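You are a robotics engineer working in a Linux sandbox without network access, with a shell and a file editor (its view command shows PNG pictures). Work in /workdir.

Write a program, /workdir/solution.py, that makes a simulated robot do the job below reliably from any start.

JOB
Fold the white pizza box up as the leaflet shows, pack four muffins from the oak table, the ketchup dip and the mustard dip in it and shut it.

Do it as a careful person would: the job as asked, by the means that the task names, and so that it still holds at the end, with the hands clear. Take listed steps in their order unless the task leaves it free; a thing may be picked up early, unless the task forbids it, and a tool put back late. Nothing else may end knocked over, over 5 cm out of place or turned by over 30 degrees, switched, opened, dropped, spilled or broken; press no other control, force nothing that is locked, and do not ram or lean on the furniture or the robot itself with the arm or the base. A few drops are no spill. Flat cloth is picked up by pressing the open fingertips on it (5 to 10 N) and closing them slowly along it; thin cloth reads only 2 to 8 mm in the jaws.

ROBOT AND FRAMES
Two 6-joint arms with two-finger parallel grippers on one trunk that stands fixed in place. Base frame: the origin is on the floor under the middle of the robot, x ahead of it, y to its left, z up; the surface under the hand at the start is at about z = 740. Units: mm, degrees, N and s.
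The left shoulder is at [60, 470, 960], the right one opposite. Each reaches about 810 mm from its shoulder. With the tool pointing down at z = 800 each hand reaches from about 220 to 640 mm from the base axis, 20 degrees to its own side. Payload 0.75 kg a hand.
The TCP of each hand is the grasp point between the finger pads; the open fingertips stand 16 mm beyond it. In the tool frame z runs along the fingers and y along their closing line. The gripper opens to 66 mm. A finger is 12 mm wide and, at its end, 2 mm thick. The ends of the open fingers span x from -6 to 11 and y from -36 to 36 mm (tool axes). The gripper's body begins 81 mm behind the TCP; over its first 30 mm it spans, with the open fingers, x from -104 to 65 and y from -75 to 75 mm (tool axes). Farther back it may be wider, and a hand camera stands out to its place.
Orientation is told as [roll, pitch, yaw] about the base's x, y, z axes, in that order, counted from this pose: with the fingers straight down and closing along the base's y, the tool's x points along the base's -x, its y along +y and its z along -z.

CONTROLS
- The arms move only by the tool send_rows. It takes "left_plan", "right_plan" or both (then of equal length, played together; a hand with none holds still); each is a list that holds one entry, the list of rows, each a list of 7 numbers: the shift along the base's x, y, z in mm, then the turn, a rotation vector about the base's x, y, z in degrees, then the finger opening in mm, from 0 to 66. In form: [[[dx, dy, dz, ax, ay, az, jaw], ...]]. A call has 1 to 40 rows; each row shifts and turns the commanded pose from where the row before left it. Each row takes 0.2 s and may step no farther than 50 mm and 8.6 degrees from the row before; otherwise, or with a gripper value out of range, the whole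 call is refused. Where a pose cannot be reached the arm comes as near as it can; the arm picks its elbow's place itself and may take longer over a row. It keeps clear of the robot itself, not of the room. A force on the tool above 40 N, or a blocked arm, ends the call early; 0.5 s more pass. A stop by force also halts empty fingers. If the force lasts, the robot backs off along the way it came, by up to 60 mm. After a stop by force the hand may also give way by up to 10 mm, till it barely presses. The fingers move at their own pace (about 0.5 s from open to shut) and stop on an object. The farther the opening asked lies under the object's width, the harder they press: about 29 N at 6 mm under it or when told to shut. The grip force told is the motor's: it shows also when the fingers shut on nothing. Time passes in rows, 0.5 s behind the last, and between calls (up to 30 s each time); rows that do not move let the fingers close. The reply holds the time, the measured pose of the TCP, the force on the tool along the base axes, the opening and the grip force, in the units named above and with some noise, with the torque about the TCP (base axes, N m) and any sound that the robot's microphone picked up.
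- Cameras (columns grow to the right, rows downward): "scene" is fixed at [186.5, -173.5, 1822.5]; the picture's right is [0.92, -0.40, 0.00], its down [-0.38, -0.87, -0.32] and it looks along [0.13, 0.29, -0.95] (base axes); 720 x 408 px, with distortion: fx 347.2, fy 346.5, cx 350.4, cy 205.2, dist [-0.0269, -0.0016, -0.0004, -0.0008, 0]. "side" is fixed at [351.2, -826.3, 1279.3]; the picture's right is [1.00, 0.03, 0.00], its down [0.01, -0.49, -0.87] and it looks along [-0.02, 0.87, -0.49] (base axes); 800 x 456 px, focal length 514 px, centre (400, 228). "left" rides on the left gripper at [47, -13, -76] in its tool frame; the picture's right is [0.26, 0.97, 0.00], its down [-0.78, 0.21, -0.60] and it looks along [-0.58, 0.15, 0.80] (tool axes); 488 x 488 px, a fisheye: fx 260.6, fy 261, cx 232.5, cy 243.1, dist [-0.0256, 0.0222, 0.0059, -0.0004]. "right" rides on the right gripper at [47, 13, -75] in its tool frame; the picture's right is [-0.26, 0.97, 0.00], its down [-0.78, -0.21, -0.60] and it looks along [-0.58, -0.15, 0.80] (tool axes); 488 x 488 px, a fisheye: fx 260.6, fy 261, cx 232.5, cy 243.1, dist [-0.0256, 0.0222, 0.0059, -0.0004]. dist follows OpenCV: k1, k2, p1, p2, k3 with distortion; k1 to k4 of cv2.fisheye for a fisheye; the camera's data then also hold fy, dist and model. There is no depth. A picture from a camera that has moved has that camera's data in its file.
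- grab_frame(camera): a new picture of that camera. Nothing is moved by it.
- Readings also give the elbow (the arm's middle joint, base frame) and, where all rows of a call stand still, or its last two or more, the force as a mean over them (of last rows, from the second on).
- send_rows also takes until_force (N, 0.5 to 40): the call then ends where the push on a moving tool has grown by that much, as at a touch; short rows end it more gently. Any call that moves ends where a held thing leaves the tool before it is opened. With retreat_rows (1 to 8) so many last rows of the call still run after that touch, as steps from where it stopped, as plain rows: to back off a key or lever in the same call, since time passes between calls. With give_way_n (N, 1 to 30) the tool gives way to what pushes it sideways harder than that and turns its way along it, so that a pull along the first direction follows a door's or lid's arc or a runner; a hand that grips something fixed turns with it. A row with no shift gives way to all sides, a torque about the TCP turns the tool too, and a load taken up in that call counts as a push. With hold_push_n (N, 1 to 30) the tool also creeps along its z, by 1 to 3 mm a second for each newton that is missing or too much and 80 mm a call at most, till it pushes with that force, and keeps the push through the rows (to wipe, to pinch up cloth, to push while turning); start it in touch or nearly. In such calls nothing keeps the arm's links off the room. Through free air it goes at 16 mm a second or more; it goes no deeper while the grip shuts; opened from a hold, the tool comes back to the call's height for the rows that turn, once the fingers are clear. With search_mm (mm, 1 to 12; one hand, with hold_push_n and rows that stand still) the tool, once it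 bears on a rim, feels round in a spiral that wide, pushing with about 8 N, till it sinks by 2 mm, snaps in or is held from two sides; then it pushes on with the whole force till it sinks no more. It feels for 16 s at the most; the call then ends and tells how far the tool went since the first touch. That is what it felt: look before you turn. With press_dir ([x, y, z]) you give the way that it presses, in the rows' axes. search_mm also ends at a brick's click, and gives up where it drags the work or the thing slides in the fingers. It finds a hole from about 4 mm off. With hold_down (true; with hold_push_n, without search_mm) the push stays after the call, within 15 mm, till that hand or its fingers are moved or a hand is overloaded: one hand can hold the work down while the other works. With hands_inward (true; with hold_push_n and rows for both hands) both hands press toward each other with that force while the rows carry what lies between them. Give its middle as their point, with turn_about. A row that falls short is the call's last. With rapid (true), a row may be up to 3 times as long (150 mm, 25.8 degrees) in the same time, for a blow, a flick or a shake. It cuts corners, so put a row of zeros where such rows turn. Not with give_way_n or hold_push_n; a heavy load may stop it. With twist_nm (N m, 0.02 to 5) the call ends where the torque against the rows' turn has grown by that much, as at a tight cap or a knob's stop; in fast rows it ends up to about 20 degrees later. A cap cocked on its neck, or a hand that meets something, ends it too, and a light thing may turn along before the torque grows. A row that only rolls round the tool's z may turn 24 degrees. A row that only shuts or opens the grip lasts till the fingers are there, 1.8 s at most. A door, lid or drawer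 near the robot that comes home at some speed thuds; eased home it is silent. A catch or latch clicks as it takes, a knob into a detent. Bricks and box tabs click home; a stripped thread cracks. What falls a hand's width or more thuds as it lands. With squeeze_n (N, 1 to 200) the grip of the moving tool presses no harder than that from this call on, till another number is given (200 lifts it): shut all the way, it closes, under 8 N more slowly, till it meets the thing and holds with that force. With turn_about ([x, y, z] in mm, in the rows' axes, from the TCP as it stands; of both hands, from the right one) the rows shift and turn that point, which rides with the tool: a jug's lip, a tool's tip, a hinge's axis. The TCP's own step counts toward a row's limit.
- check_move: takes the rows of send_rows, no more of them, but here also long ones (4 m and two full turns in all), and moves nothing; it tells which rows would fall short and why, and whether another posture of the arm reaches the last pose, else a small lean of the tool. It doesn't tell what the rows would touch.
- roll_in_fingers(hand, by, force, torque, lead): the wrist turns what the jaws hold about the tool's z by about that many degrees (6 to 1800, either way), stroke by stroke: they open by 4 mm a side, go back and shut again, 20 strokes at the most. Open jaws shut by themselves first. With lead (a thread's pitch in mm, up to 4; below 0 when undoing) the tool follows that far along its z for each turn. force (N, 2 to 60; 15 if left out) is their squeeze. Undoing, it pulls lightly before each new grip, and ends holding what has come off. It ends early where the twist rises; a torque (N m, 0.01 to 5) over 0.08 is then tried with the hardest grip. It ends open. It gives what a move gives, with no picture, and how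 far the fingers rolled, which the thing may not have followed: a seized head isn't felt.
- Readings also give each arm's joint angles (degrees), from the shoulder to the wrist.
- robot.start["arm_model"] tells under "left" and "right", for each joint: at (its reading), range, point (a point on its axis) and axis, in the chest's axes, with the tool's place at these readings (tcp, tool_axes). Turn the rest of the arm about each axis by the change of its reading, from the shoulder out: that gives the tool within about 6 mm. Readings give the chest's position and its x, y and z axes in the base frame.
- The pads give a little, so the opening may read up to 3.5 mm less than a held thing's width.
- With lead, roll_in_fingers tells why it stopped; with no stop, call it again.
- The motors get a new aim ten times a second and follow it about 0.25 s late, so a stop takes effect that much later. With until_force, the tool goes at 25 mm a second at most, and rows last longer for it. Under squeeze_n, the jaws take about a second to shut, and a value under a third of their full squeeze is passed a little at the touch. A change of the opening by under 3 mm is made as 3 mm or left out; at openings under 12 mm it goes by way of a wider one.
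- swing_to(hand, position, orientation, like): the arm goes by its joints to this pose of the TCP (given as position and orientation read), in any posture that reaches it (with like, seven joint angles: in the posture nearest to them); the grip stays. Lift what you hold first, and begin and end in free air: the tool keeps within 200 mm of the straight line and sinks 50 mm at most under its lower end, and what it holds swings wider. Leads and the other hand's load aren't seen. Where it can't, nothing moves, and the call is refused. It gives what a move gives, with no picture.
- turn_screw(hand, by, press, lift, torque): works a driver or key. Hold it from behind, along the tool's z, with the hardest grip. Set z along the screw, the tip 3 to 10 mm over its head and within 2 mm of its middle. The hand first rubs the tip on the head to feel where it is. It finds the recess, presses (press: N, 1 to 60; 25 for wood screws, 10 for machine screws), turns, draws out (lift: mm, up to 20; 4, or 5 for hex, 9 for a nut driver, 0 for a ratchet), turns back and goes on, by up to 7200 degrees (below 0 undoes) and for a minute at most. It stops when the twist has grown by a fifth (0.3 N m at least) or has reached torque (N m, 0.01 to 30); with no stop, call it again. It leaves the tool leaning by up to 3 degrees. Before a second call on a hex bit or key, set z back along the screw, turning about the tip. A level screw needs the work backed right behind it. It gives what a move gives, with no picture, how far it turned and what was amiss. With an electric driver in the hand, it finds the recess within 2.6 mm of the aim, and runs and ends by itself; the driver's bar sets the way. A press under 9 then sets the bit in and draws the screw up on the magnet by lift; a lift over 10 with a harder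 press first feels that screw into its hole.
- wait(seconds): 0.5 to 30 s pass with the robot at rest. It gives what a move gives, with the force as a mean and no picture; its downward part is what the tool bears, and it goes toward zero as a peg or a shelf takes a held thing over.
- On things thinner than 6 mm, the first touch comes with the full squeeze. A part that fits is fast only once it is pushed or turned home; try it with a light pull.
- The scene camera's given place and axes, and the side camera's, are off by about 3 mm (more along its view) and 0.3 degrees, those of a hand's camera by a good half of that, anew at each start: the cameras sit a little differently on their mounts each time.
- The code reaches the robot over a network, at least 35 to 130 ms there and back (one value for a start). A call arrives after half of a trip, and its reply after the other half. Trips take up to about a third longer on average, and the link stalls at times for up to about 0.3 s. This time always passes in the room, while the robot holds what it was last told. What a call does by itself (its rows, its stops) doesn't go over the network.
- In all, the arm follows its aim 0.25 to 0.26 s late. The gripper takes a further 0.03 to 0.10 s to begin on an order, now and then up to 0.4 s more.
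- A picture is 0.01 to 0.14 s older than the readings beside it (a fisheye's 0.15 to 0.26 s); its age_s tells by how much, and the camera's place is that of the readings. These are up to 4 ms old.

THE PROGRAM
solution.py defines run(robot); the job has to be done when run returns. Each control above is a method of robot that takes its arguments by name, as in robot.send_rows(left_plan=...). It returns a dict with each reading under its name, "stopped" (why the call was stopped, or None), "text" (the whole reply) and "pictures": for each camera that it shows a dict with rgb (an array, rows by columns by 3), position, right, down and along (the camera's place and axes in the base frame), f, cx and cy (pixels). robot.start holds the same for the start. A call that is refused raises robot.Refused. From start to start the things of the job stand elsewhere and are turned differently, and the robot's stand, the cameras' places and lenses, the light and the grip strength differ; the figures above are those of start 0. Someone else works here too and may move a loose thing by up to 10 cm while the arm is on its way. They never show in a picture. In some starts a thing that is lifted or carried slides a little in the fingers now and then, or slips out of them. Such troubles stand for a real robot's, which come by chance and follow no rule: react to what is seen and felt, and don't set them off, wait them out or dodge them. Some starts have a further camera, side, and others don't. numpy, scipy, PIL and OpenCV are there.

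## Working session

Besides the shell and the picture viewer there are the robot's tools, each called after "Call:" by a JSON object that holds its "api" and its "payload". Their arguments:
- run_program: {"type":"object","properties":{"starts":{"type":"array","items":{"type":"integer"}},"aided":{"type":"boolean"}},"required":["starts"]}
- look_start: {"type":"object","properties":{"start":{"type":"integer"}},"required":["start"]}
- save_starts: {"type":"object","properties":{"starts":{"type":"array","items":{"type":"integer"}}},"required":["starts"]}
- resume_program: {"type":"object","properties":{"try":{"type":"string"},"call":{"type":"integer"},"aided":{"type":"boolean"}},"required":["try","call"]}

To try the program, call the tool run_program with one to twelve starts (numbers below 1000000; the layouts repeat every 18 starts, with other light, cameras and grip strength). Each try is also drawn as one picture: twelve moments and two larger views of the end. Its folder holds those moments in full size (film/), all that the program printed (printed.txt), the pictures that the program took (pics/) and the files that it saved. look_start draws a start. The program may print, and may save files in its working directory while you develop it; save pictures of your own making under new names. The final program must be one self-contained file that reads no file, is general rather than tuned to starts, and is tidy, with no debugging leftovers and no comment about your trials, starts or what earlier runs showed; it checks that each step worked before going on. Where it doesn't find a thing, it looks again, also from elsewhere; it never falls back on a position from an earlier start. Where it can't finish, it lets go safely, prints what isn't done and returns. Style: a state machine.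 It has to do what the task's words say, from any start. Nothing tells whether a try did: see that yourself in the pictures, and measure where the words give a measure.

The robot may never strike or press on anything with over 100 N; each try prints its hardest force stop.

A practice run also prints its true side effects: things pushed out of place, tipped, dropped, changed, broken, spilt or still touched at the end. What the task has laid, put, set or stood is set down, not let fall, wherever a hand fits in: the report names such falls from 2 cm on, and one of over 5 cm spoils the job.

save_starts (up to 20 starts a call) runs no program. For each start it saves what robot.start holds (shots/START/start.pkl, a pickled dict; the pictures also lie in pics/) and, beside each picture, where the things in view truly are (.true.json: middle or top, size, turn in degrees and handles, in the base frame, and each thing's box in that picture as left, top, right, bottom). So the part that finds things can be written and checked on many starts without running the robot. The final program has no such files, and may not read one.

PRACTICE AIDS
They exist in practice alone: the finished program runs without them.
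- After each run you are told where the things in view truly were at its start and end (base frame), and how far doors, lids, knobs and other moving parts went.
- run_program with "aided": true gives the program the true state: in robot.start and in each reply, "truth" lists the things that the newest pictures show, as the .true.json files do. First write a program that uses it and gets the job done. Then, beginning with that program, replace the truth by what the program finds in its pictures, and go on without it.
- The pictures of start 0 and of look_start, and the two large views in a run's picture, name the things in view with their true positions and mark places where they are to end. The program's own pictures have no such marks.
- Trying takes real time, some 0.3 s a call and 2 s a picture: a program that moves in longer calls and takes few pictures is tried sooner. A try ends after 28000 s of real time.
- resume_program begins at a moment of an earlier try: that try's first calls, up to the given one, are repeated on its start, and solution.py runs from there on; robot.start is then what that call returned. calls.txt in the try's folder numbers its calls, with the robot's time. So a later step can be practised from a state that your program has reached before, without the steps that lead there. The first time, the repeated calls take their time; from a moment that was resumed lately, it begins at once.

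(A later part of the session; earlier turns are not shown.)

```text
truly, at the start (base frame, mm): white pizza box middle [422.0, -30.0, 741.0], turned -173.0 degrees; muffin middle [662.0, 255.0, 756.0], turned 113.0 degrees; white pizza box inside top [422.0, -31.0, 743.0], turned -173.0 degrees; muffin middle [457.0, 275.0, 756.0], turned 17.0 degrees; muffin middle [367.0, 313.0, 756.0], turned -43.0 degrees; muffin middle [585.0, 175.0, 756.0], turned 77.0 degrees; ketchup dip middle [619.0, -491.0, 755.0], turned -178.0 degrees; mustard dip middle [541.0, -443.0, 755.0], turned 104.0 degrees; white pizza box right back ear middle [317.0, -165.0, 741.0], turned to 0.0 degrees (shut 90.0, open 0.0); white pizza box right side middle [303.0, -44.0, 741.0], turned to 0.0 degrees (shut 90.0, open 0.0); white pizza box back wall middle [437.0, -154.0, 741.0], turned to -0.0 degrees (shut 90.0, open 0.0); white pizza box right front ear middle [289.0, 78.0, 741.0], turned to -0.0 degrees (shut 90.0, open 0.0); white pizza box wall top middle [404.0, 126.0, 741.0], turned to -0.0 degrees (shut 90.0, open 0.0); white pizza box inner wall middle [400.0, 158.0, 741.0], turned to -0.0 degrees (shut 90.0, open 0.0); white pizza box front wall middle [408.0, 95.0, 741.0], turned to -0.0 degrees (shut 90.0, open 0.0); white pizza box right lid wing middle [342.0, -290.0, 741.0], turned to 0.0 degrees (shut 90.0, open 0.0)
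truly, at the end (base frame, mm): white pizza box middle [380.0, 31.0, 741.0], turned -177.0 degrees; muffin middle [379.0, 66.0, 759.0], turned 86.0 degrees; white pizza box inside top [380.0, 29.0, 743.0], turned -177.0 degrees; muffin middle [328.0, -4.0, 759.0], turned 46.0 degrees; muffin middle [433.0, 70.0, 759.0], turned 136.0 degrees; muffin middle [324.0, 64.0, 759.0], turned -12.0 degrees; ketchup dip middle [437.0, 0.0, 758.0], turned -173.0 degrees; mustard dip middle [380.0, -3.0, 758.0], turned 104.0 degrees
truly, parts that move: white pizza box right back ear turns from 90 (shut) to 0 (open) degrees: 0 at the start, -28.5 to 148.8 on the way, 89.5 at the end; white pizza box right side turns from 90 (shut) to 0 (open) degrees: 0 at the start, 0 to 147.1 on the way, 89.6 at the end; white pizza box back wall turns from 90 (shut) to 0 (open) degrees: -0 at the start, -3.3 to 90.4 on the way, 87.8 at the end; white pizza box right front ear turns from 90 (shut) to 0 (open) degrees: -0 at the start, -13.5 to 149 on the way, 89.6 at the end; white pizza box wall top turns from 90 (shut) to 0 (open) degrees: -0 at the start, -0 to 96.7 on the way, 89.9 at the end; white pizza box inner wall turns from 90 (shut) to 0 (open) degrees: -0 at the start, -0 to 109.3 on the way, 89.4 at the end; white pizza box front wall turns from 90 (shut) to 0 (open) degrees: -0 at the start, -0.1 to 90.4 on the way, 89.5 at the end; white pizza box right lid wing turns from 90 (shut) to 0 (open) degrees: 0 at the start, 0 to 147.5 on the way, 88.2 at the end
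The box is folded, packed and shut.

start 18016: the program ran to its end; ended at 1096 s after 517 calls; force stops 0; side effects: none; picture: runs/080_start18016/film.png
truly, at the start (base frame, mm): white pizza box middle [460.0, 38.0, 741.0], turned 172.0 degrees; muffin middle [617.0, 272.0, 756.0], turned 129.0 degrees; white pizza box inside top [460.0, 37.0, 743.0], turned 172.0 degrees; muffin middle [265.0, 222.0, 756.0], turned -3.0 degrees; muffin middle [256.0, 363.0, 756.0], turned -19.0 degrees; muffin middle [419.0, 312.0, 756.0], turned 56.0 degrees; ketchup dip middle [356.0, -483.0, 755.0], turned -23.0 degrees; mustard dip middle [440.0, -423.0, 755.0], turned 85.0 degrees; white pizza box right front ear middle [358.0, 177.0, 741.0], turned to -0.0 degrees (shut 90.0, open 0.0); white pizza box right back ear middle [324.0, -66.0, 741.0], turned to 0.0 degrees (shut 90.0, open 0.0); white pizza box right side middle [341.0, 55.0, 741.0], turned to 0.0 degrees (shut 90.0, open 0.0); white pizza box right lid wing middle [316.0, -193.0, 741.0], turned to 0.0 degrees (shut 90.0, open 0.0); white pizza box front wall middle [478.0, 162.0, 741.0], turned to -0.0 degrees (shut 90.0, open 0.0); white pizza box wall top middle [482.0, 194.0, 741.0], turned to -0.0 degrees (shut 90.0, open 0.0); white pizza box back wall middle [442.0, -86.0, 741.0], turned to -0.0 degrees (shut 90.0, open 0.0); white pizza box inner wall middle [487.0, 225.0, 741.0], turned to -0.0 degrees (shut 90.0, open 0.0)
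truly, at the end (base frame, mm): white pizza box middle [378.0, 25.0, 741.0], turned -177.0 degrees; muffin middle [328.0, -11.0, 759.0], turned 53.0 degrees; white pizza box inside top [378.0, 24.0, 743.0], turned -177.0 degrees; muffin middle [433.0, 61.0, 759.0], turned 152.0 degrees; muffin middle [379.0, 61.0, 759.0], turned 83.0 degrees; muffin middle [322.0, 57.0, 759.0], turned 14.0 degrees; ketchup dip middle [379.0, -10.0, 758.0], turned -17.0 degrees; mustard dip middle [431.0, -8.0, 758.0], turned 82.0 degrees; spindle middle [475.0, -880.0, 824.0], turned -90.0 degrees; spindle holder middle [475.0, -880.0, 754.0], turned -90.0 degrees
truly, parts that move: white pizza box right front ear turns from 90 (shut) to 0 (open) degrees: -0 at the start, -31 to 149.3 on the way, 89.6 at the end; white pizza box right back ear turns from 90 (shut) to 0 (open) degrees: 0 at the start, -30.9 to 149.1 on the way, 89.5 at the end; white pizza box right side turns from 90 (shut) to 0 (open) degrees: 0 at the start, 0 to 147.6 on the way, 89.7 at the end; white pizza box right lid wing turns from 90 (shut) to 0 (open) degrees: 0 at the start, 0 to 147.2 on the way, 88.2 at the end; white pizza box front wall turns from 90 (shut) to 0 (open) degrees: -0 at the start, -0.1 to 90.4 on the way, 89.5 at the end; white pizza box wall top turns from 90 (shut) to 0 (open) degrees: -0 at the start, -0 to 96.8 on the way, 94 at the end; white pizza box back wall turns from 90 (shut) to 0 (open) degrees: -0 at the start, -1 to 90.5 on the way, 87.9 at the end; white pizza box inner wall turns from 90 (shut) to 0 (open) degrees: -0 at the start, -0 to 109.9 on the way, 85.3 at the end
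The box is folded, packed and shut.

start 540017: the program ran to its end; ended at 1010 s after 457 calls; force stops 0; side effects: none; picture: runs/080_start540017/film.png
truly, at the start (base frame, mm): white pizza box middle [457.0, 71.0, 741.0], turned -180.0 degrees; muffin middle [312.0, 313.0, 756.0], turned -53.0 degrees; white pizza box inside top [457.0, 69.0, 743.0], turned -180.0 degrees; muffin middle [704.0, 323.0, 756.0], turned 96.0 degrees; muffin middle [404.0, 383.0, 756.0], turned -13.0 degrees; muffin middle [494.0, 354.0, 756.0], turned 61.0 degrees; ketchup dip middle [364.0, -384.0, 755.0], turned 158.0 degrees; mustard dip middle [603.0, -382.0, 755.0], turned 103.0 degrees; white pizza box right front ear middle [337.0, 193.0, 741.0], turned to -0.0 degrees (shut 90.0, open 0.0); white pizza box inner wall middle [456.0, 259.0, 741.0], turned to -0.0 degrees (shut 90.0, open 0.0); white pizza box wall top middle [456.0, 228.0, 741.0], turned to -0.0 degrees (shut 90.0, open 0.0); white pizza box right back ear middle [338.0, -52.0, 741.0], turned to 0.0 degrees (shut 90.0, open 0.0); white pizza box front wall middle [457.0, 196.0, 741.0], turned to -0.0 degrees (shut 90.0, open 0.0); white pizza box back wall middle [458.0, -54.0, 741.0], turned to -0.0 degrees (shut 90.0, open 0.0); white pizza box right lid wing middle [349.0, -179.0, 741.0], turned to 0.0 degrees (shut 90.0, open 0.0); white pizza box right side middle [337.0, 70.0, 741.0], turned to 0.0 degrees (shut 90.0, open 0.0)
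truly, at the end (base frame, mm): white pizza box middle [377.0, 29.0, 741.0], turned -177.0 degrees; muffin middle [430.0, 69.0, 759.0], turned 112.0 degrees; white pizza box inside top [377.0, 27.0, 743.0], turned -177.0 degrees; muffin middle [373.0, 66.0, 759.0], turned 80.0 degrees; muffin middle [324.0, -5.0, 759.0], turned 5.0 degrees; muffin middle [323.0, 62.0, 759.0], turned -18.0 degrees; ketchup dip middle [379.0, -5.0, 758.0], turned 145.0 degrees; mustard dip middle [432.0, -3.0, 758.0], turned 97.0 degrees; spindle middle [525.0, -830.0, 824.0], turned -90.0 degrees; spindle holder middle [525.0, -830.0, 754.0], turned -90.0 degrees
truly, parts that move: white pizza box right front ear turns from 90 (shut) to 0 (open) degrees: -0 at the start, -27.9 to 149 on the way, 89.6 at the end; white pizza box inner wall turns from 90 (shut) to 0 (open) degrees: -0 at the start, -0 to 109.5 on the way, 88.2 at the end; white pizza box wall top turns from 90 (shut) to 0 (open) degrees: -0 at the start, -0 to 96.8 on the way, 91.1 at the end; white pizza box right back ear turns from 90 (shut) to 0 (open) degrees: 0 at the start, -27.9 to 149.2 on the way, 89.5 at the end; white pizza box front wall turns from 90 (shut) to 0 (open) degrees: -0 at the start, -0.1 to 90.4 on the way, 89.5 at the end; white pizza box back wall turns from 90 (shut) to 0 (open) degrees: -0 at the start, -3.6 to 90.4 on the way, 87.9 at the end; white pizza box right lid wing turns from 90 (shut) to 0 (open) degrees: 0 at the start, 0 to 147.1 on the way, 88.2 at the end; white pizza box right side turns from 90 (shut) to 0 (open) degrees: 0 at the start, 0 to 146.4 on the way, 89.5 at the end
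The box is folded, packed and shut.

start 36008: the program ran to its end; ended at 1572 s after 817 calls; force stops 0; side effects: sale box lid is still touched; picture: runs/080_start36008/film.png
truly, at the start (base frame, mm): white pizza box middle [405.0, -1.0, 741.0], turned 140.0 degrees; muffin middle [349.0, 233.0, 756.0], turned 25.0 degrees; white pizza box inside top [404.0, -2.0, 743.0], turned 140.0 degrees; muffin middle [549.0, 245.0, 756.0], turned 92.0 degrees; muffin middle [445.0, 265.0, 756.0], turned 67.0 degrees; muffin middle [242.0, 238.0, 756.0], turned -39.0 degrees; ketchup dip middle [500.0, -440.0, 755.0], turned -43.0 degrees; mustard dip middle [482.0, -595.0, 755.0], turned -84.0 degrees; white pizza box left back ear middle [419.0, -172.0, 741.0], turned to 0.0 degrees (shut 90.0, open 0.0); white pizza box left lid wing middle [331.0, -263.0, 741.0], turned to 0.0 degrees (shut 90.0, open 0.0); white pizza box back wall middle [325.0, -97.0, 741.0], turned to -0.0 degrees (shut 90.0, open 0.0); white pizza box lid middle [249.0, -190.0, 741.0], turned to 0.0 degrees (shut 90.0, open 0.0); white pizza box left side middle [498.0, -77.0, 741.0], turned to 0.0 degrees (shut 90.0, open 0.0); white pizza box right back ear middle [234.0, -19.0, 741.0], turned to 0.0 degrees (shut 90.0, open 0.0); white pizza box right lid wing middle [162.0, -123.0, 741.0], turned to 0.0 degrees (shut 90.0, open 0.0); white pizza box lid flap middle [175.0, -279.0, 741.0], turned to 0.0 degrees (shut 90.0, open 0.0)
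truly, at the end (base frame, mm): white pizza box middle [422.0, 50.0, 741.0], turned -178.0 degrees; muffin middle [370.0, 10.0, 759.0], turned 58.0 degrees; white pizza box inside top [422.0, 48.0, 743.0], turned -178.0 degrees; muffin middle [421.0, 77.0, 759.0], turned 97.0 degrees; muffin middle [477.0, 83.0, 759.0], turned 119.0 degrees; muffin middle [367.0, 77.0, 759.0], turned -44.0 degrees; ketchup dip middle [479.0, 10.0, 758.0], turned -44.0 degrees; mustard dip middle [423.0, 8.0, 758.0], turned -66.0 degrees; white pizza box lid flap middle [429.0, -151.0, 961.0], turned to 74.1 degrees (shut 90.0, open 0.0); white pizza box lid middle [428.0, -128.0, 863.0], turned to 19.1 degrees (shut 90.0, open 0.0); white pizza box right lid wing middle [340.0, -113.0, 877.0], turned to 87.8 degrees (shut 90.0, open 0.0); white pizza box left lid wing middle [519.0, -107.0, 877.0], turned to 78.5 degrees (shut 90.0, open 0.0); white pizza box back wall middle [426.0, -67.0, 762.0], turned to 44.4 degrees (shut 90.0, open 0.0); white pizza box right back ear middle [363.0, -46.0, 770.0], turned to 89.3 degrees (shut 90.0, open 0.0); white pizza box left back ear middle [487.0, -41.0, 770.0], turned to 89.4 degrees (shut 90.0, open 0.0); white pizza box wall top middle [418.0, 143.0, 798.0], turned to 92.2 degrees (shut 90.0, open 0.0)
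truly, parts that move: white pizza box left back ear turns from 90 (shut) to 0 (open) degrees: 0 at the start, -24.9 to 149.5 on the way, 89.4 at the end; white pizza box left lid wing turns from 90 (shut) to 0 (open) degrees: 0 at the start, 0 to 147.5 on the way, 78.5 at the end; white pizza box back wall turns from 90 (shut) to 0 (open) degrees: -0 at the start, -1.3 to 90.9 on the way, 44.4 at the end; white pizza box lid turns from 90 (shut) to 0 (open) degrees: 0 at the start, -3.1 to 38.6 on the way, 19.1 at the end; white pizza box left side turns from 90 (shut) to 0 (open) degrees: 0 at the start, 0 to 152.3 on the way, 89.5 at the end; white pizza box right back ear turns from 90 (shut) to 0 (open) degrees: 0 at the start, -29.4 to 149.3 on the way, 89.3 at the end; white pizza box right lid wing turns from 90 (shut) to 0 (open) degrees: 0 at the start, 0 to 147.5 on the way, 87.8 at the end; white pizza box lid flap turns from 90 (shut) to 0 (open) degrees: 0 at the start, -28.2 to 125.8 on the way, 74.1 at the end
Could not shut the lid: the lid does not stay shut. Not done: shut the lid.

start 720009: the program ran to its end; ended at 997 s after 462 calls; force stops 0; side effects: none; picture: runs/080_start720009/film.png
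truly, at the start (base frame, mm): white pizza box middle [429.0, 92.0, 741.0], turned 176.0 degrees; muffin middle [238.0, 367.0, 756.0], turned -42.0 degrees; white pizza box inside top [429.0, 90.0, 743.0], turned 176.0 degrees; muffin middle [571.0, 343.0, 756.0], turned 78.0 degrees; muffin middle [442.0, 392.0, 756.0], turned 61.0 degrees; muffin middle [368.0, 365.0, 756.0], turned 8.0 degrees; ketchup dip middle [501.0, -332.0, 755.0], turned -119.0 degrees; mustard dip middle [326.0, -380.0, 755.0], turned 131.0 degrees; white pizza box right back ear middle [301.0, -22.0, 741.0], turned to 0.0 degrees (shut 90.0, open 0.0); white pizza box right side middle [309.0, 100.0, 741.0], turned to 0.0 degrees (shut 90.0, open 0.0); white pizza box right lid wing middle [303.0, -149.0, 741.0], turned to 0.0 degrees (shut 90.0, open 0.0); white pizza box back wall middle [421.0, -33.0, 741.0], turned to -0.0 degrees (shut 90.0, open 0.0); white pizza box right front ear middle [318.0, 223.0, 741.0], turned to -0.0 degrees (shut 90.0, open 0.0); white pizza box lid middle [412.0, -153.0, 741.0], turned to 0.0 degrees (shut 90.0, open 0.0); white pizza box wall top middle [440.0, 249.0, 741.0], turned to -0.0 degrees (shut 90.0, open 0.0); white pizza box inner wall middle [442.0, 280.0, 741.0], turned to -0.0 degrees (shut 90.0, open 0.0)
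truly, at the end (base frame, mm): white pizza box middle [381.0, 26.0, 741.0], turned -176.0 degrees; muffin middle [434.0, 65.0, 759.0], turned 97.0 degrees; white pizza box inside top [381.0, 24.0, 743.0], turned -176.0 degrees; muffin middle [380.0, 62.0, 759.0], turned 77.0 degrees; muffin middle [331.0, -10.0, 759.0], turned 32.0 degrees; muffin middle [325.0, 57.0, 759.0], turned -69.0 degrees; ketchup dip middle [437.0, -4.0, 758.0], turned -131.0 degrees; mustard dip middle [383.0, -9.0, 758.0], turned 116.0 degrees; spindle middle [475.0, -830.0, 824.0], turned -90.0 degrees; spindle holder middle [475.0, -830.0, 754.0], turned -90.0 degrees
truly, parts that move: white pizza box right back ear turns from 90 (shut) to 0 (open) degrees: 0 at the start, -28.2 to 149.3 on the way, 89.5 at the end; white pizza box right side turns from 90 (shut) to 0 (open) degrees: 0 at the start, 0 to 147.1 on the way, 89.6 at the end; white pizza box right lid wing turns from 90 (shut) to 0 (open) degrees: 0 at the start, -0.1 to 147.5 on the way, 88.2 at the end; white pizza box back wall turns from 90 (shut) to 0 (open) degrees: -0 at the start, -1.4 to 90.4 on the way, 87.8 at the end; white pizza box right front ear turns from 90 (shut) to 0 (open) degrees: -0 at the start, -17 to 148.8 on the way, 89.7 at the end; white pizza box lid turns from 90 (shut) to 0 (open) degrees: 0 at the start, -3.7 to 93.3 on the way, 93.3 at the end; white pizza box wall top turns from 90 (shut) to 0 (open) degrees: -0 at the start, -0 to 96.8 on the way, 88.2 at the end; white pizza box inner wall turns from 90 (shut) to 0 (open) degrees: -0 at the start, -0 to 110.1 on the way, 91.1 at the end
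The box is folded, packed and shut.
```

View /workdir/runs/080_start36008/film.png

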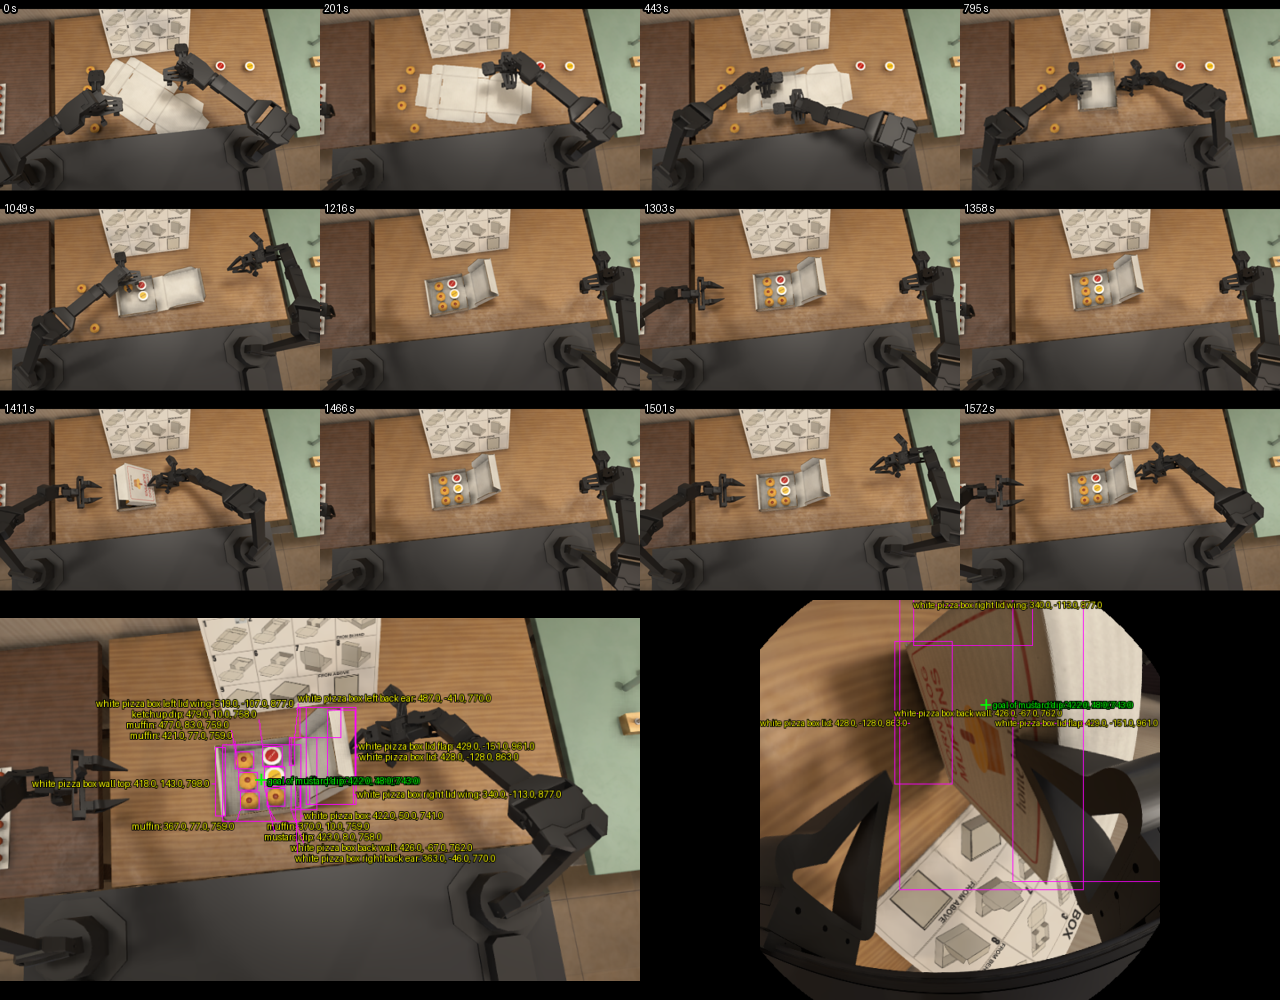

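```bash
cd /workdir && ls runs/080_start36008 && ls runs/080_start36008/pics | grep png | wc -l && head -c 1500 runs/080_start36008/calls.txt
```

```text
calls.txt
film
film.png
pics
printed.txt
solution.py
193
1 2.3 s swing_to
2 4.3 s swing_to
3 4.4 s grab_frame
4 9.3 s send_rows
5 9.4 s grab_frame
6 12.3 s send_rows
7 12.4 s grab_frame
8 17.1 s send_rows
9 17.2 s grab_frame
10 21.3 s send_rows
11 21.5 s grab_frame
12 26.1 s send_rows
13 26.3 s grab_frame
14 30.3 s send_rows
15 30.5 s grab_frame
16 34.1 s send_rows
17 38.4 s send_rows
18 38.6 s grab_frame
19 42.2 s send_rows
20 42.4 s grab_frame
21 48.0 s send_rows
22 48.2 s grab_frame
23 52.4 s send_rows
24 52.6 s grab_frame
25 59.0 s send_rows
26 59.2 s grab_frame
27 64.2 s send_rows
28 64.4 s grab_frame
29 68.0 s send_rows
30 68.2 s grab_frame
31 70.9 s swing_to
32 71.8 s swing_to
33 71.9 s grab_frame
34 72.4 s check_move
35 72.5 s check_move
36 72.6 s check_move
37 72.8 s check_move
38 76.4 s send_rows
39 77.3 s swing_to
40 78.4 s wait
41 78.5 s grab_frame
42 78.7 s check_move
43 80.4 s send_rows
44 81.2 s swing_to
45 82.3 s wait
46 82.5 s grab_frame
47 84.2 s send_rows
48 87.8 s send_rows
49 89.3 s send_rows
50 91.2 s send_rows
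51 92.6 s send_rows
52 94.4 s send_rows
53 95.6 s wait
54 95.7 s grab_frame
55 97.0 s send_rows
56 97.1 s check_move
57 99.2 s send_rows
58 100.0 s swing_to
59 101.1 s wait
60 101.3 s grab_frame
61 102.9 s send_rows
62 105.8 s send_rows
63 107.5 s send_rows
64 109.3 s send_rows
65 110.8 s send_rows
66 112.6 s send_rows
67 113.8 s wait
68 113.9 s grab_frame
69 115.2 s send_rows
70 119.6 s send_rows
71 120.5 s swing_to
72 124.6 s send_rows
73 125.4 s swing_to
74 126.5 s wait
75 126.7 s grab_frame
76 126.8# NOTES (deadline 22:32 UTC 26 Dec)
```

```bash
cd /workdir; cat src2/c_*.py; awk '{printf "%s:%s:%s ", $1,$2,substr($4,1,2)}' runs/080_start36008/calls.txt | fold -w 4000 | head -c 100; ls runs/080_start36008/film; ls runs/080_start36008/pics | head -8
```

```text
# ------------------------------------------------------------- calibration

FINGER_EDGE = np.array([(-12.7, 2.7, -20), (-0.2, -0.7, 14.4), (9.6, -0.4, 15.0), (15.9, 17.0, -20)]) - TIP


def fit_mount(views):
    """How far the hand's camera sits off its given place, from the outline of the fingertips."""
    arm, shift = views[0].arm, np.zeros(3)
    P, T = [], []
    for side in (1, -1):
        corners = (FINGER_EDGE + (0, views[0].width / 2, 0)) * (1, side, 1)
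        for k, ts in enumerate((np.linspace(0.08, 0.92, 12), np.linspace(0.2, 0.8, 6), np.linspace(0.08, 0.92, 12))):
            P += [corners[k] + (corners[k + 1] - corners[k]) * t for t in ts]
            T += [(corners[k + 1] - corners[k]) * side] * len(ts)
    P, T = np.array(P), np.array(T)
    light = np.mean([v.rgb.max(2) for v in views], 0)

    def pixels(points, x):
        return views[0].project(points, arm.mount_R, arm.mount_p + x)

    for reach in (14, 8, 4, 2):
        uv = pixels(P, shift)
        normal = unit((pixels(P + 0.01 * T, shift) - uv)[:, ::-1] * (1, -1))
        normal *= np.sign((pixels(P[14] * (1, 0, 1), shift) - uv[14]) @ normal[14])
        s = np.arange(-reach - 1, reach + 1.01, 0.25)
        line = uv[:, None] + s[:, None] * normal[:, None]
        profile = map_coordinates(light, [line[..., 1], line[..., 0]], order=1)
        rise = profile[:, 8:] - profile[:, :-8]
        edge, ok = uv + s[4 + rise.argmax(1)][:, None] * normal, rise.max(1) > 15
        shift = robust_step(lambda x: ((pixels(P, x) - edge) * normal).sum(1) * ok,
                            shift, max(0.4, reach / 5), np.zeros(3), [2.0] * 3)
    return shift


def fit_camera(view, box, reaches, turn_sigma, shift_sigma):
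    """Move one picture's camera till the box's outline fits."""
    R0, p0, x, frames = view.R, view.p, np.zeros(6), box.frames()
    for reach in reaches:
        edges = box.edges(view, reach)
        x = robust_step(lambda y: edges.errors(frames, turn(y[:3]) @ R0, p0 + y[3:]),
                        x, max(0.5, reach / 4), np.zeros(6), [turn_sigma] * 3 + [shift_sigma] * 3)
        view.R, view.p = turn(x[:3]) @ R0, p0 + x[3:]


def calibrate(arms, views, box):
    """Fit both arms' errors and the blank's pose to the hands' pictures of it. Returns the blank."""
    for view in views:
        fit_camera(view, box, (24, 16, 10, 6, 4, 2), 2.5, 8)
    mounts = [fit_mount([v for v in views if v.arm is arm]) for arm in arms]
    prior = np.concatenate([np.r_[np.zeros(15), m] for m in mounts] + [box.pose])
    sigma = np.concatenate([np.r_[CAL_SIGMA[:15], [0.3] * 3] for _ in arms] + [vec(8, 8, 1)])
    x = np.concatenate([np.r_[arm.cal[:15], m] for arm, m in zip(arms, mounts)] + [box.pose])
    for reach, noise in ((2, 8.0), (5, 2.0), (3, 1.0), (2, 0.6), (2, 0.6)):
        edges = [box.edges(view, reach) for view in views]

        def errors(y):
            cal, frames = dict(zip(arms, y[:-3].reshape(2, -1))), box.varied(y[-3:], ()).frames()
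            return np.concatenate([e.errors(frames, *e.view.arm.camera(e.view.q, cal[e.view.arm])) for e in edges])

        x = robust_step(errors, x, noise, prior, sigma / 3)
        box = box.varied(x[-3:], ())
        for arm, cal in zip(arms, x[:-3].reshape(2, -1)):
            arm.cal = cal
        for view in views:
            view.place()
    return box
1:2.3:sw 2:4.3:sw 3:4.4:gr 4:9.3:se 5:9.4:gr 6:12.3:se 7:12.4:gr 8:17.1:se 9:17.2:gr 10:21.3:se 11:200_0s.png
01_201s.png
02_443s.png
03_795s.png
04_1049s.png
05_1216s.png
06_1303s.png
07_1358s.png
08_1411s.png
09_1466s.png
10_1501s.png
11_1572s.png
000_left.json
000_left.png
000_right.json
000_right.png
000_scene.json
000_scene.png
000_side.json
000_side.png
```

```bash
cd /workdir && sed -n 316,407p src2/g_job.py; cat mk2.sh; cat src2/x_dev.py; cat vw.py; cat mont.py; ls src2
```

```text
        self.go(arm, [sweep.sweeping(start, 0).moved(8 * sweep.out)], 60)
        self.go(arm, [sweep.sweeping(a, 3) for a in (start, *steps(start, end, 5))]
                + [sweep.sweeping(end, 8 + again)], 50)
        self.rig.wait(20)
        self.go(arm, [sweep.sweeping(a, 0) for a in range(145, 90, -10)]
                + [sweep.pad(22, 50, 10, 50), sweep.pad(30, 90, 10, 50)], 80)
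        self.rise(holder)
        self.box.angles.update({name: 87, ("ear", s, 1): -12, ("ear", s, -1): -12})
        self.locate(name, ("ear", s, 1), ("ear", s, -1), scan=np.arange(0, 104, 4))
        check(self.box.angles[name] > 83.5, "the side does not stay upright")

    def back_ears(self):
        self.fold_ears(-1, self.right, resting(self.left, 0, 130), vec(0.1, 0.2, 0))
        return State.FRONT_EARS

    def front_ears(self):
        self.fold_ears(1, self.left, resting(self.right, 0, -175, jaw=60), vec(0.1, 0, 0))
        return State.FRONT

    def fold_ears(self, t, arm, rest, lean):
        holder = self.other(arm)
        self.approach(holder, rest.at(100))
        self.approach(arm, resting(arm, 0, 150 * t, 10).at(120))
        self.locate()
        self.hold(holder, rest)
        for s in (-1, 1):
            def grip(angle):
                angles = {("side", s): 90 + 2 * (angle > 120), ("ear", s, t): angle}
                return pinching(("ear", s, t), angles, (128 * s, 136.3 * t), -s * X, s * t * Y, lean * (s > 0))

            if self.box.angles["ear", s, t] < 80:
                self.bend(arm, ("ear", s, t), grip, 149, 89, 20)
        self.rise(holder)

    def bend(self, arm, name, grip, most, rest, seconds, clear=90):
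        """Pinch a panel, fold it past its place and hold it there till the crease has set."""
        start = self.box.angles[name]
        self.approach(arm, grip(start).opened(60).backed(65), clear)
        self.go(arm, [grip(start).opened(60)], 120)
        self.go(arm, [grip(start).opened(jaw) for jaw in (20, 6, 0, 0, 0)], 50)
        check(0.8 < arm.width < 4.5, "the fingers missed the card")
        self.go(arm, [grip(a) for a in (*steps(start, most, 10), most)], 80)
        self.rig.wait(seconds)
        check(0.8 < arm.width < 4.5, "the card slipped out of the fingers")
        self.go(arm, [grip(a) for a in steps(most, rest, 10)]
                + [grip(rest).opened(15), grip(rest).opened(30), grip(rest).opened(30).backed(65)], 80)
        self.box.angles[name] = rest

    def other(self, arm):
        return self.right if arm is self.left else self.left

    def pin(self, ready, *free, scan=()):
        """Bring the left hand to the pose `ready`, and pin the box's bottom with the right one, if it does not yet."""
        self.approach(self.left, ready)
        if not self.right.push.any():
            key = Key(vec(0, -65, 2), tool(leaning(90, 35), Y, -X), 0)
            self.approach(self.right, key.at(100))
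            self.locate(*free, scan=scan)
            self.hold(self.right, key)

    def front(self):
        """Start the front wall by friction on its free edge, then get behind it and push it upright."""
        arm, depth = self.left, 119.3
        self.pin(front_pad(223, 100, 5, 60), "front", scan=np.arange(0, 64, 2) if self.failures[self.stage] else ())
        if self.box.angles["front"] > 35:
            return State.ROLL
        self.go(arm, [front_pad(223, 4, 5, 60)], 100)
        self.go(arm, [front_pad(223, -3, 5, 60), front_pad(223, -3, 5, 60, 0, -4)], 15)
        self.go(arm, [front_pad(216, -3, 5, 60, 3, -4), front_pad(216, -3, 5, 60, 10, -5)], 15)
        self.go(arm, [front_pad(96.6 + depth * cosd(a), depth * sind(a) - 3, 5, 60,
                                10, min(2 * a - 3, 1) - 10 * sind(a))
                      for a in (0.5, 1, 2, 3, 5, 7, 9, 12, 15, 18)], 30)
        check(arm.grip > 1.5, "the front wall slipped off the finger")
        self.go(arm, [front_pad(y, z, tilt, 66, force) for y, z, tilt, force in (
            (205, 38, 20, 4), (195, 40, 35, 2), (180, 40, 40, 1), (160, 40, 40, 1),
            (140, 42, 35, 1), (120, 45, 25, 2), (105, 45, 12, 3), (98, 45, 5, 3))], 40)
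        self.go(arm, [front_pad(130, 45, 25, 66), front_pad(180, 55, 30, 66), inner_pad(200, 85, 30, 55)], 80)
        self.box.angles["front"] = 42
        return State.ROLL

    def roll(self):
        """Push the wall's upper part over the ears and down inside, and pinch it against the wall."""
        arm, creased = self.left, self.box.angles["rim"] > 0
        self.pin(inner_pad(200, 100, 30, 55))
        self.locate("front", *("rim", "inner") * creased, scan=np.arange(0, 64, 2))
        check(self.box.angles["front"] > 30, "the front wall has not risen")
        if creased:
            self.go(arm, [front_pad(y, z, tilt, 66, force) for y, z, tilt, force in (
                (200, 36, 50, 0), (150, 36, 50, 0), (130, 42, 45, 1), (110, 44, 38, 1), (99, 44, 30, 2))], 50)
        else:
            self.go(arm, [inner_pad(200, 72, 28, 55)], 80)
            self.go(arm, [inner_pad(y, z, 28, 55, force) for y, z, force in (
#!/bin/bash
# mk2.sh ['python settings'] [st_N.pkl] : dev build;  mk2.sh final : the finished program
cd /workdir
if [ "$1" = final ]; then cat src2/[a-w]_*.py > solution.py; else
cat src2/[a-x]_*.py > solution.py; echo "$1" >> solution.py
[ -n "$2" ] && echo "RESUME = '$(base64 -w0 $2)'" >> solution.py; fi
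python3 -m py_compile solution.py


# ---- development only
import pickle, base64, sys, time
np.set_printoptions(precision=1, suppress=True, linewidth=220)
LOG = open('log.txt', 'w')
def say(*a): print(re.sub(r' +', ' ', ' '.join(map(str, a))).replace('[ ', '[').replace('. ', ' ').replace('.]', ']'), file=LOG, flush=True)
TRUE = {'left side': ('side', 1), 'right side': ('side', -1), 'left front ear': ('ear', 1, 1), 'left back ear': ('ear', 1, -1), 'right front ear': ('ear', -1, 1),
        'right back ear': ('ear', -1, -1), 'front wall': 'front', 'wall top': 'rim', 'inner wall': 'inner', 'back wall': 'back', 'lid': 'lid', 'lid flap': 'flap',
        'left lid wing': ('wing', 1), 'right lid wing': ('wing', -1)}
def short(n): return n if isinstance(n, str) else n[0] + 'FN'[n[1] < 0] + ('fb'[n[2] < 0] if len(n) > 2 else '')
class Spy:
    def __init__(s, robot): s.robot = robot; s.start = robot.start; s.Refused = robot.Refused; s.n = 0; s.angles = {}; s.shown = {}; s.box = None; s.things = []; s.t = 0; s.job = None; s.told = None
    def __getattr__(s, name):
        def call(**k):
            if s.n + 1 in DROP and name == 'send_rows':
                for key in k:
                    if key.endswith('_plan'):
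                        k[key] = [[list(r) for r in k[key][0]]]
                        for r in k[key][0][DROP[s.n + 1]:DROP[s.n + 1] + 4]: r[6] = 60
            r = getattr(s.robot, name)(**k); s.n += 1; s.t = r.get('time_s', s.t); s.last = r
            if name == 'check_move': return r
            if r.get('truth') is not None:
                s.things = [(t['name'][:4], *t['centre'], t['tilt']) for t in r['truth'] if t['name'] == 'muffin' or 'dip' in t['name']]
            for t in r.get('truth') or []:
                if 'now' in t and t['name'][16:] in TRUE and t['name'].startswith('white'): s.angles[TRUE[t['name'][16:]]] = t['now']
                if t['name'] == 'white pizza box': s.box = vec(*t['centre'][:2], t['yaw'] % 360 - 180, t['tilt'])
            for l in r['text'].split('\n'):
                if name != 'grab_frame' and l and not re.match('time_s|left_|right_|chest|stopped|stops so far|.*joints allow', l): say('   >>', s.n, l[:160])
            if r.get('stopped'): say('   STOP', s.n, r['stopped'][:150])
            if name != 'grab_frame' and s.job and s.job.state.name in VERBOSE: s.tell(name[:4], [a for a in s.job.arms if a.name + '_plan' in k], r)
            return r
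        return call
    def news(s):
        d = {short(k): v for k, v in s.angles.items() if abs(v - s.shown.get(k, 0)) > 1.5}
        s.shown.update({k: v for k, v in s.angles.items() if short(k) in d})
        out = ' '.join('%s=%.0f' % kv for kv in d.items())
        if s.box is not None and (s.told is None or np.abs(s.box - s.told).max() > 1.5): s.told = s.box; out += ' box %s' % s.box
        return out
    def tell(s, tag, arms, r):
        out = ''
        for a in arms:
            b = Arm.__new__(Arm); b.__dict__.update(a.__dict__); b.read(r); B = s.job.box
            out += ' %s %s off %s w%.1f f%.0f F%s' % (a.name[0], B.local(a.pose(a.aim)[0]).round(), (b.pose()[0] - a.pose(a.aim)[0]) @ B.axes, b.width, b.grip, (vec(*r[a.name + '_force']) @ B.axes).round())
        f = sys._getframe(); line = 0
        while f:
            if f.f_code.co_name == s.job.state.name.lower() or f.f_code.co_name in ('fold_side', 'bend', 'pick', 'put', 'stow', 'close_lid', 'tuck_flap'): line = line or f.f_lineno
            f = f.f_back
        if arms or tag == 'wait': say('  ', s.n, 'L%d' % line, out, s.news())
VERBOSE, UNTIL, RESUME, DROP = (), None, None, {}
def run(robot):
    spy = Spy(robot)
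    if RESUME:
        job = Job.__new__(Job); d, rig, arms, spy.n, first = pickle.loads(base64.b64decode(RESUME)); job.__dict__.update(d)
        job.rig = Rig.__new__(Rig); job.rig.__dict__.update(rig); job.rig.robot = spy
        job.left, job.right = job.arms = job.rig.arms = [Arm.__new__(Arm) for a in arms]
        for a, d in zip(job.arms, arms): a.__dict__.update(d)
        job.box = Box(*job.box); job.stage = State[job.stage]; job.failures = Counter({State[k]: v for k, v in job.failures.items()})
        job.items = [Item(*i) for i in job.items]; job.packed = [Item(*i) for i in job.packed]
        if job.table: t = Table.__new__(Table); t.corner = job.table[0]; t.distance = cv2.imdecode(job.table[1], 0).astype(float); job.table = t
        Job.first = State[first]
    else: job = Job(spy)
    spy.job = job; job.state = State.CALIBRATE
    def keep(state):
        d = {k: v for k, v in job.__dict__.items() if k not in ('rig', 'left', 'right', 'arms', 'state') and not callable(v)}
        d.update(box=(job.box.pose, job.box.angles), stage=job.stage.name, failures={k.name: v for k, v in job.failures.items()}, items=[tuple(i) for i in job.items], packed=[tuple(i) for i in job.packed],
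                 table=job.table and (job.table.corner, cv2.imencode('.png', job.table.distance.clip(0, 60).astype(np.uint8))[1]))
        pickle.dump((d, {k: v for k, v in job.rig.__dict__.items() if k not in ('robot', 'arms', 'look')}, [a.__dict__ for a in job.arms], spy.n, state.name), open('st_%d.pkl' % spy.n, 'wb'))
    def wrap(state):
        f = getattr(job, state.name.lower())
        def g():
            if state.name == UNTIL: keep(state); say('UNTIL', spy.n); return State.DONE
            job.state = state; keep(state); say('==', state.name, 'call', spy.n, 't', round(spy.t), spy.news())
            try: out = f()
            except Failed as e: say('!! FAILED', spy.n, e, spy.news()); raise
            if state.name == 'CALIBRATE': say('   pose', job.box.pose, spy.box)
            if state.name == 'PACK': say('   packed', [(i.kind[:4], *i.point.round().astype(int).tolist()) for i in job.packed])
            if state.name in ('SURVEY', 'CLEAR'): say('   goal', job.goal, [(i.kind[:4], *i.point.round().astype(int).tolist()) for i in job.items])
            return out
        setattr(job, state.name.lower(), g)
    for state in ORDER[:-1]: wrap(state)
    if RESUME and Job.first is not State.CALIBRATE:
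        real = job.calibrate
        def once(): job.calibrate = real; return Job.first
        job.calibrate = once
    seen = []; look = job.rig.look
    def looked(arm=None):
        v = look(arm); seen.append((spy.n, arm.name if arm else 'scene', v.R, v.p, arm and v.width, job.box.pose.copy(), dict(job.box.angles), spy.box, dict(spy.angles), spy.things)); pickle.dump(seen, open('views.pkl', 'wb')); return v
    job.rig.look = looked
    match = Box.match
    def matched(box, views, reach=2.0):
        out = match(box, views, reach); f = sys._getframe(1)
        f = f.f_back
        if f.f_code.co_name in ('locate', 'find_box'):
            free = f.f_locals.get('free', ())
            say('   fit', spy.n, box.pose, 'd', box.pose - spy.box[:3] if spy.box is not None else '', *['%s %.1f/%s' % (short(n), box.angles[n], spy.angles.get(n)) for n in free], *['%d/%d' % match(box, [v], reach) for v in views])
        return out
    Box.match = matched
    t0 = time.time()
    try: job.run()
    except Exception: say('!! CRASH', __import__('traceback').format_exc())
    say('END', spy.n, round(spy.t), 's; real', round(time.time() - t0), spy.news(), [(n, *job.box.local(vec(x, y, z)).round().astype(int).tolist(), t) for n, x, y, z, t in spy.things])
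"""Helpers: load a run's views with their calibrated poses.  views(run) -> list of (n, name, View, Box believed, true pose, true angles)"""
exec(open('/workdir/lib2.py').read())
def load(run, lo=0, hi=9999):
    d = glob.glob(f'/workdir/runs/{run}*')[0]; out = []
    seen = pickle.load(open(d + '/views.pkl', 'rb'))
    sts = sorted(glob.glob(d + '/st_*.pkl'), key=lambda f: int(f.split('_')[-1][:-4]))
    arms = {}
    for a in pickle.load(open(sts[-1], 'rb'))[2]:
        arm = Arm.__new__(Arm); arm.__dict__.update(a); arms[arm.name] = arm
    files = sorted(glob.glob(d + '/pics/*.png'), key=lambda f: int(os.path.basename(f).split('_')[0]))
    files = [f for f in files if not os.path.basename(f).startswith('000')]
    assert len(files) == len(seen), (len(files), len(seen))
    for f, (n, name, R, p, width, pose, angles, tbox, tangles, things) in zip(files, seen):
        if not lo <= n <= hi: continue
        arm = arms.get(name)
        if arm: arm.width = width
        v = View(pic(f), None); v.arm = arm; v.R, v.p = R, p; v.file = f; v.n = n; v.name = name
        if arm: v.width = width; v.mask_hand()
        v.box = Box(pose, angles); v.tbox = tbox; v.tangles = tangles; v.things = things
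        out.append(v)
    return out
def crop(v, box, size=420, reach=2):
    im = draw(v, box, reach); c = (v.project(box.place((0, 0, 30))[None])[0] * 2).astype(int)
    s = size if v.arm else size * 4 // 10
    im = cv2.copyMakeBorder(im, s, s, s, s, cv2.BORDER_CONSTANT)[max(c[1], 0):c[1] + 2 * s, max(c[0], 0):c[0] + 2 * s]
    return cv2.resize(im, (500, 500), interpolation=cv2.INTER_AREA if v.arm else cv2.INTER_CUBIC)
#!/usr/bin/env python3
# mont.py out cols scale files...
import sys,cv2,numpy as np,os
out,cols,sc=sys.argv[1],int(sys.argv[2]),float(sys.argv[3])
ims=[]
for f in sys.argv[4:]:
    im=cv2.imread(f); im=cv2.resize(im,None,fx=sc,fy=sc,interpolation=cv2.INTER_CUBIC if sc>1 else cv2.INTER_AREA)
    cv2.putText(im,os.path.basename(f)[:-4],(3,14),0,0.5,(0,255,255),1); ims.append(im)
H=max(i.shape[0] for i in ims);W=max(i.shape[1] for i in ims)
rows=-(-len(ims)//cols)
M=np.zeros((rows*H,cols*W,3),np.uint8)
for k,i in enumerate(ims): M[k//cols*H:k//cols*H+i.shape[0],k%cols*W:k%cols*W+i.shape[1]]=i
cv2.imwrite(out,M)
a_core.py
b_box.py
c_calib.py
d_items.py
e_rig.py
f_keys.py
g_job.py
x_dev.py
```

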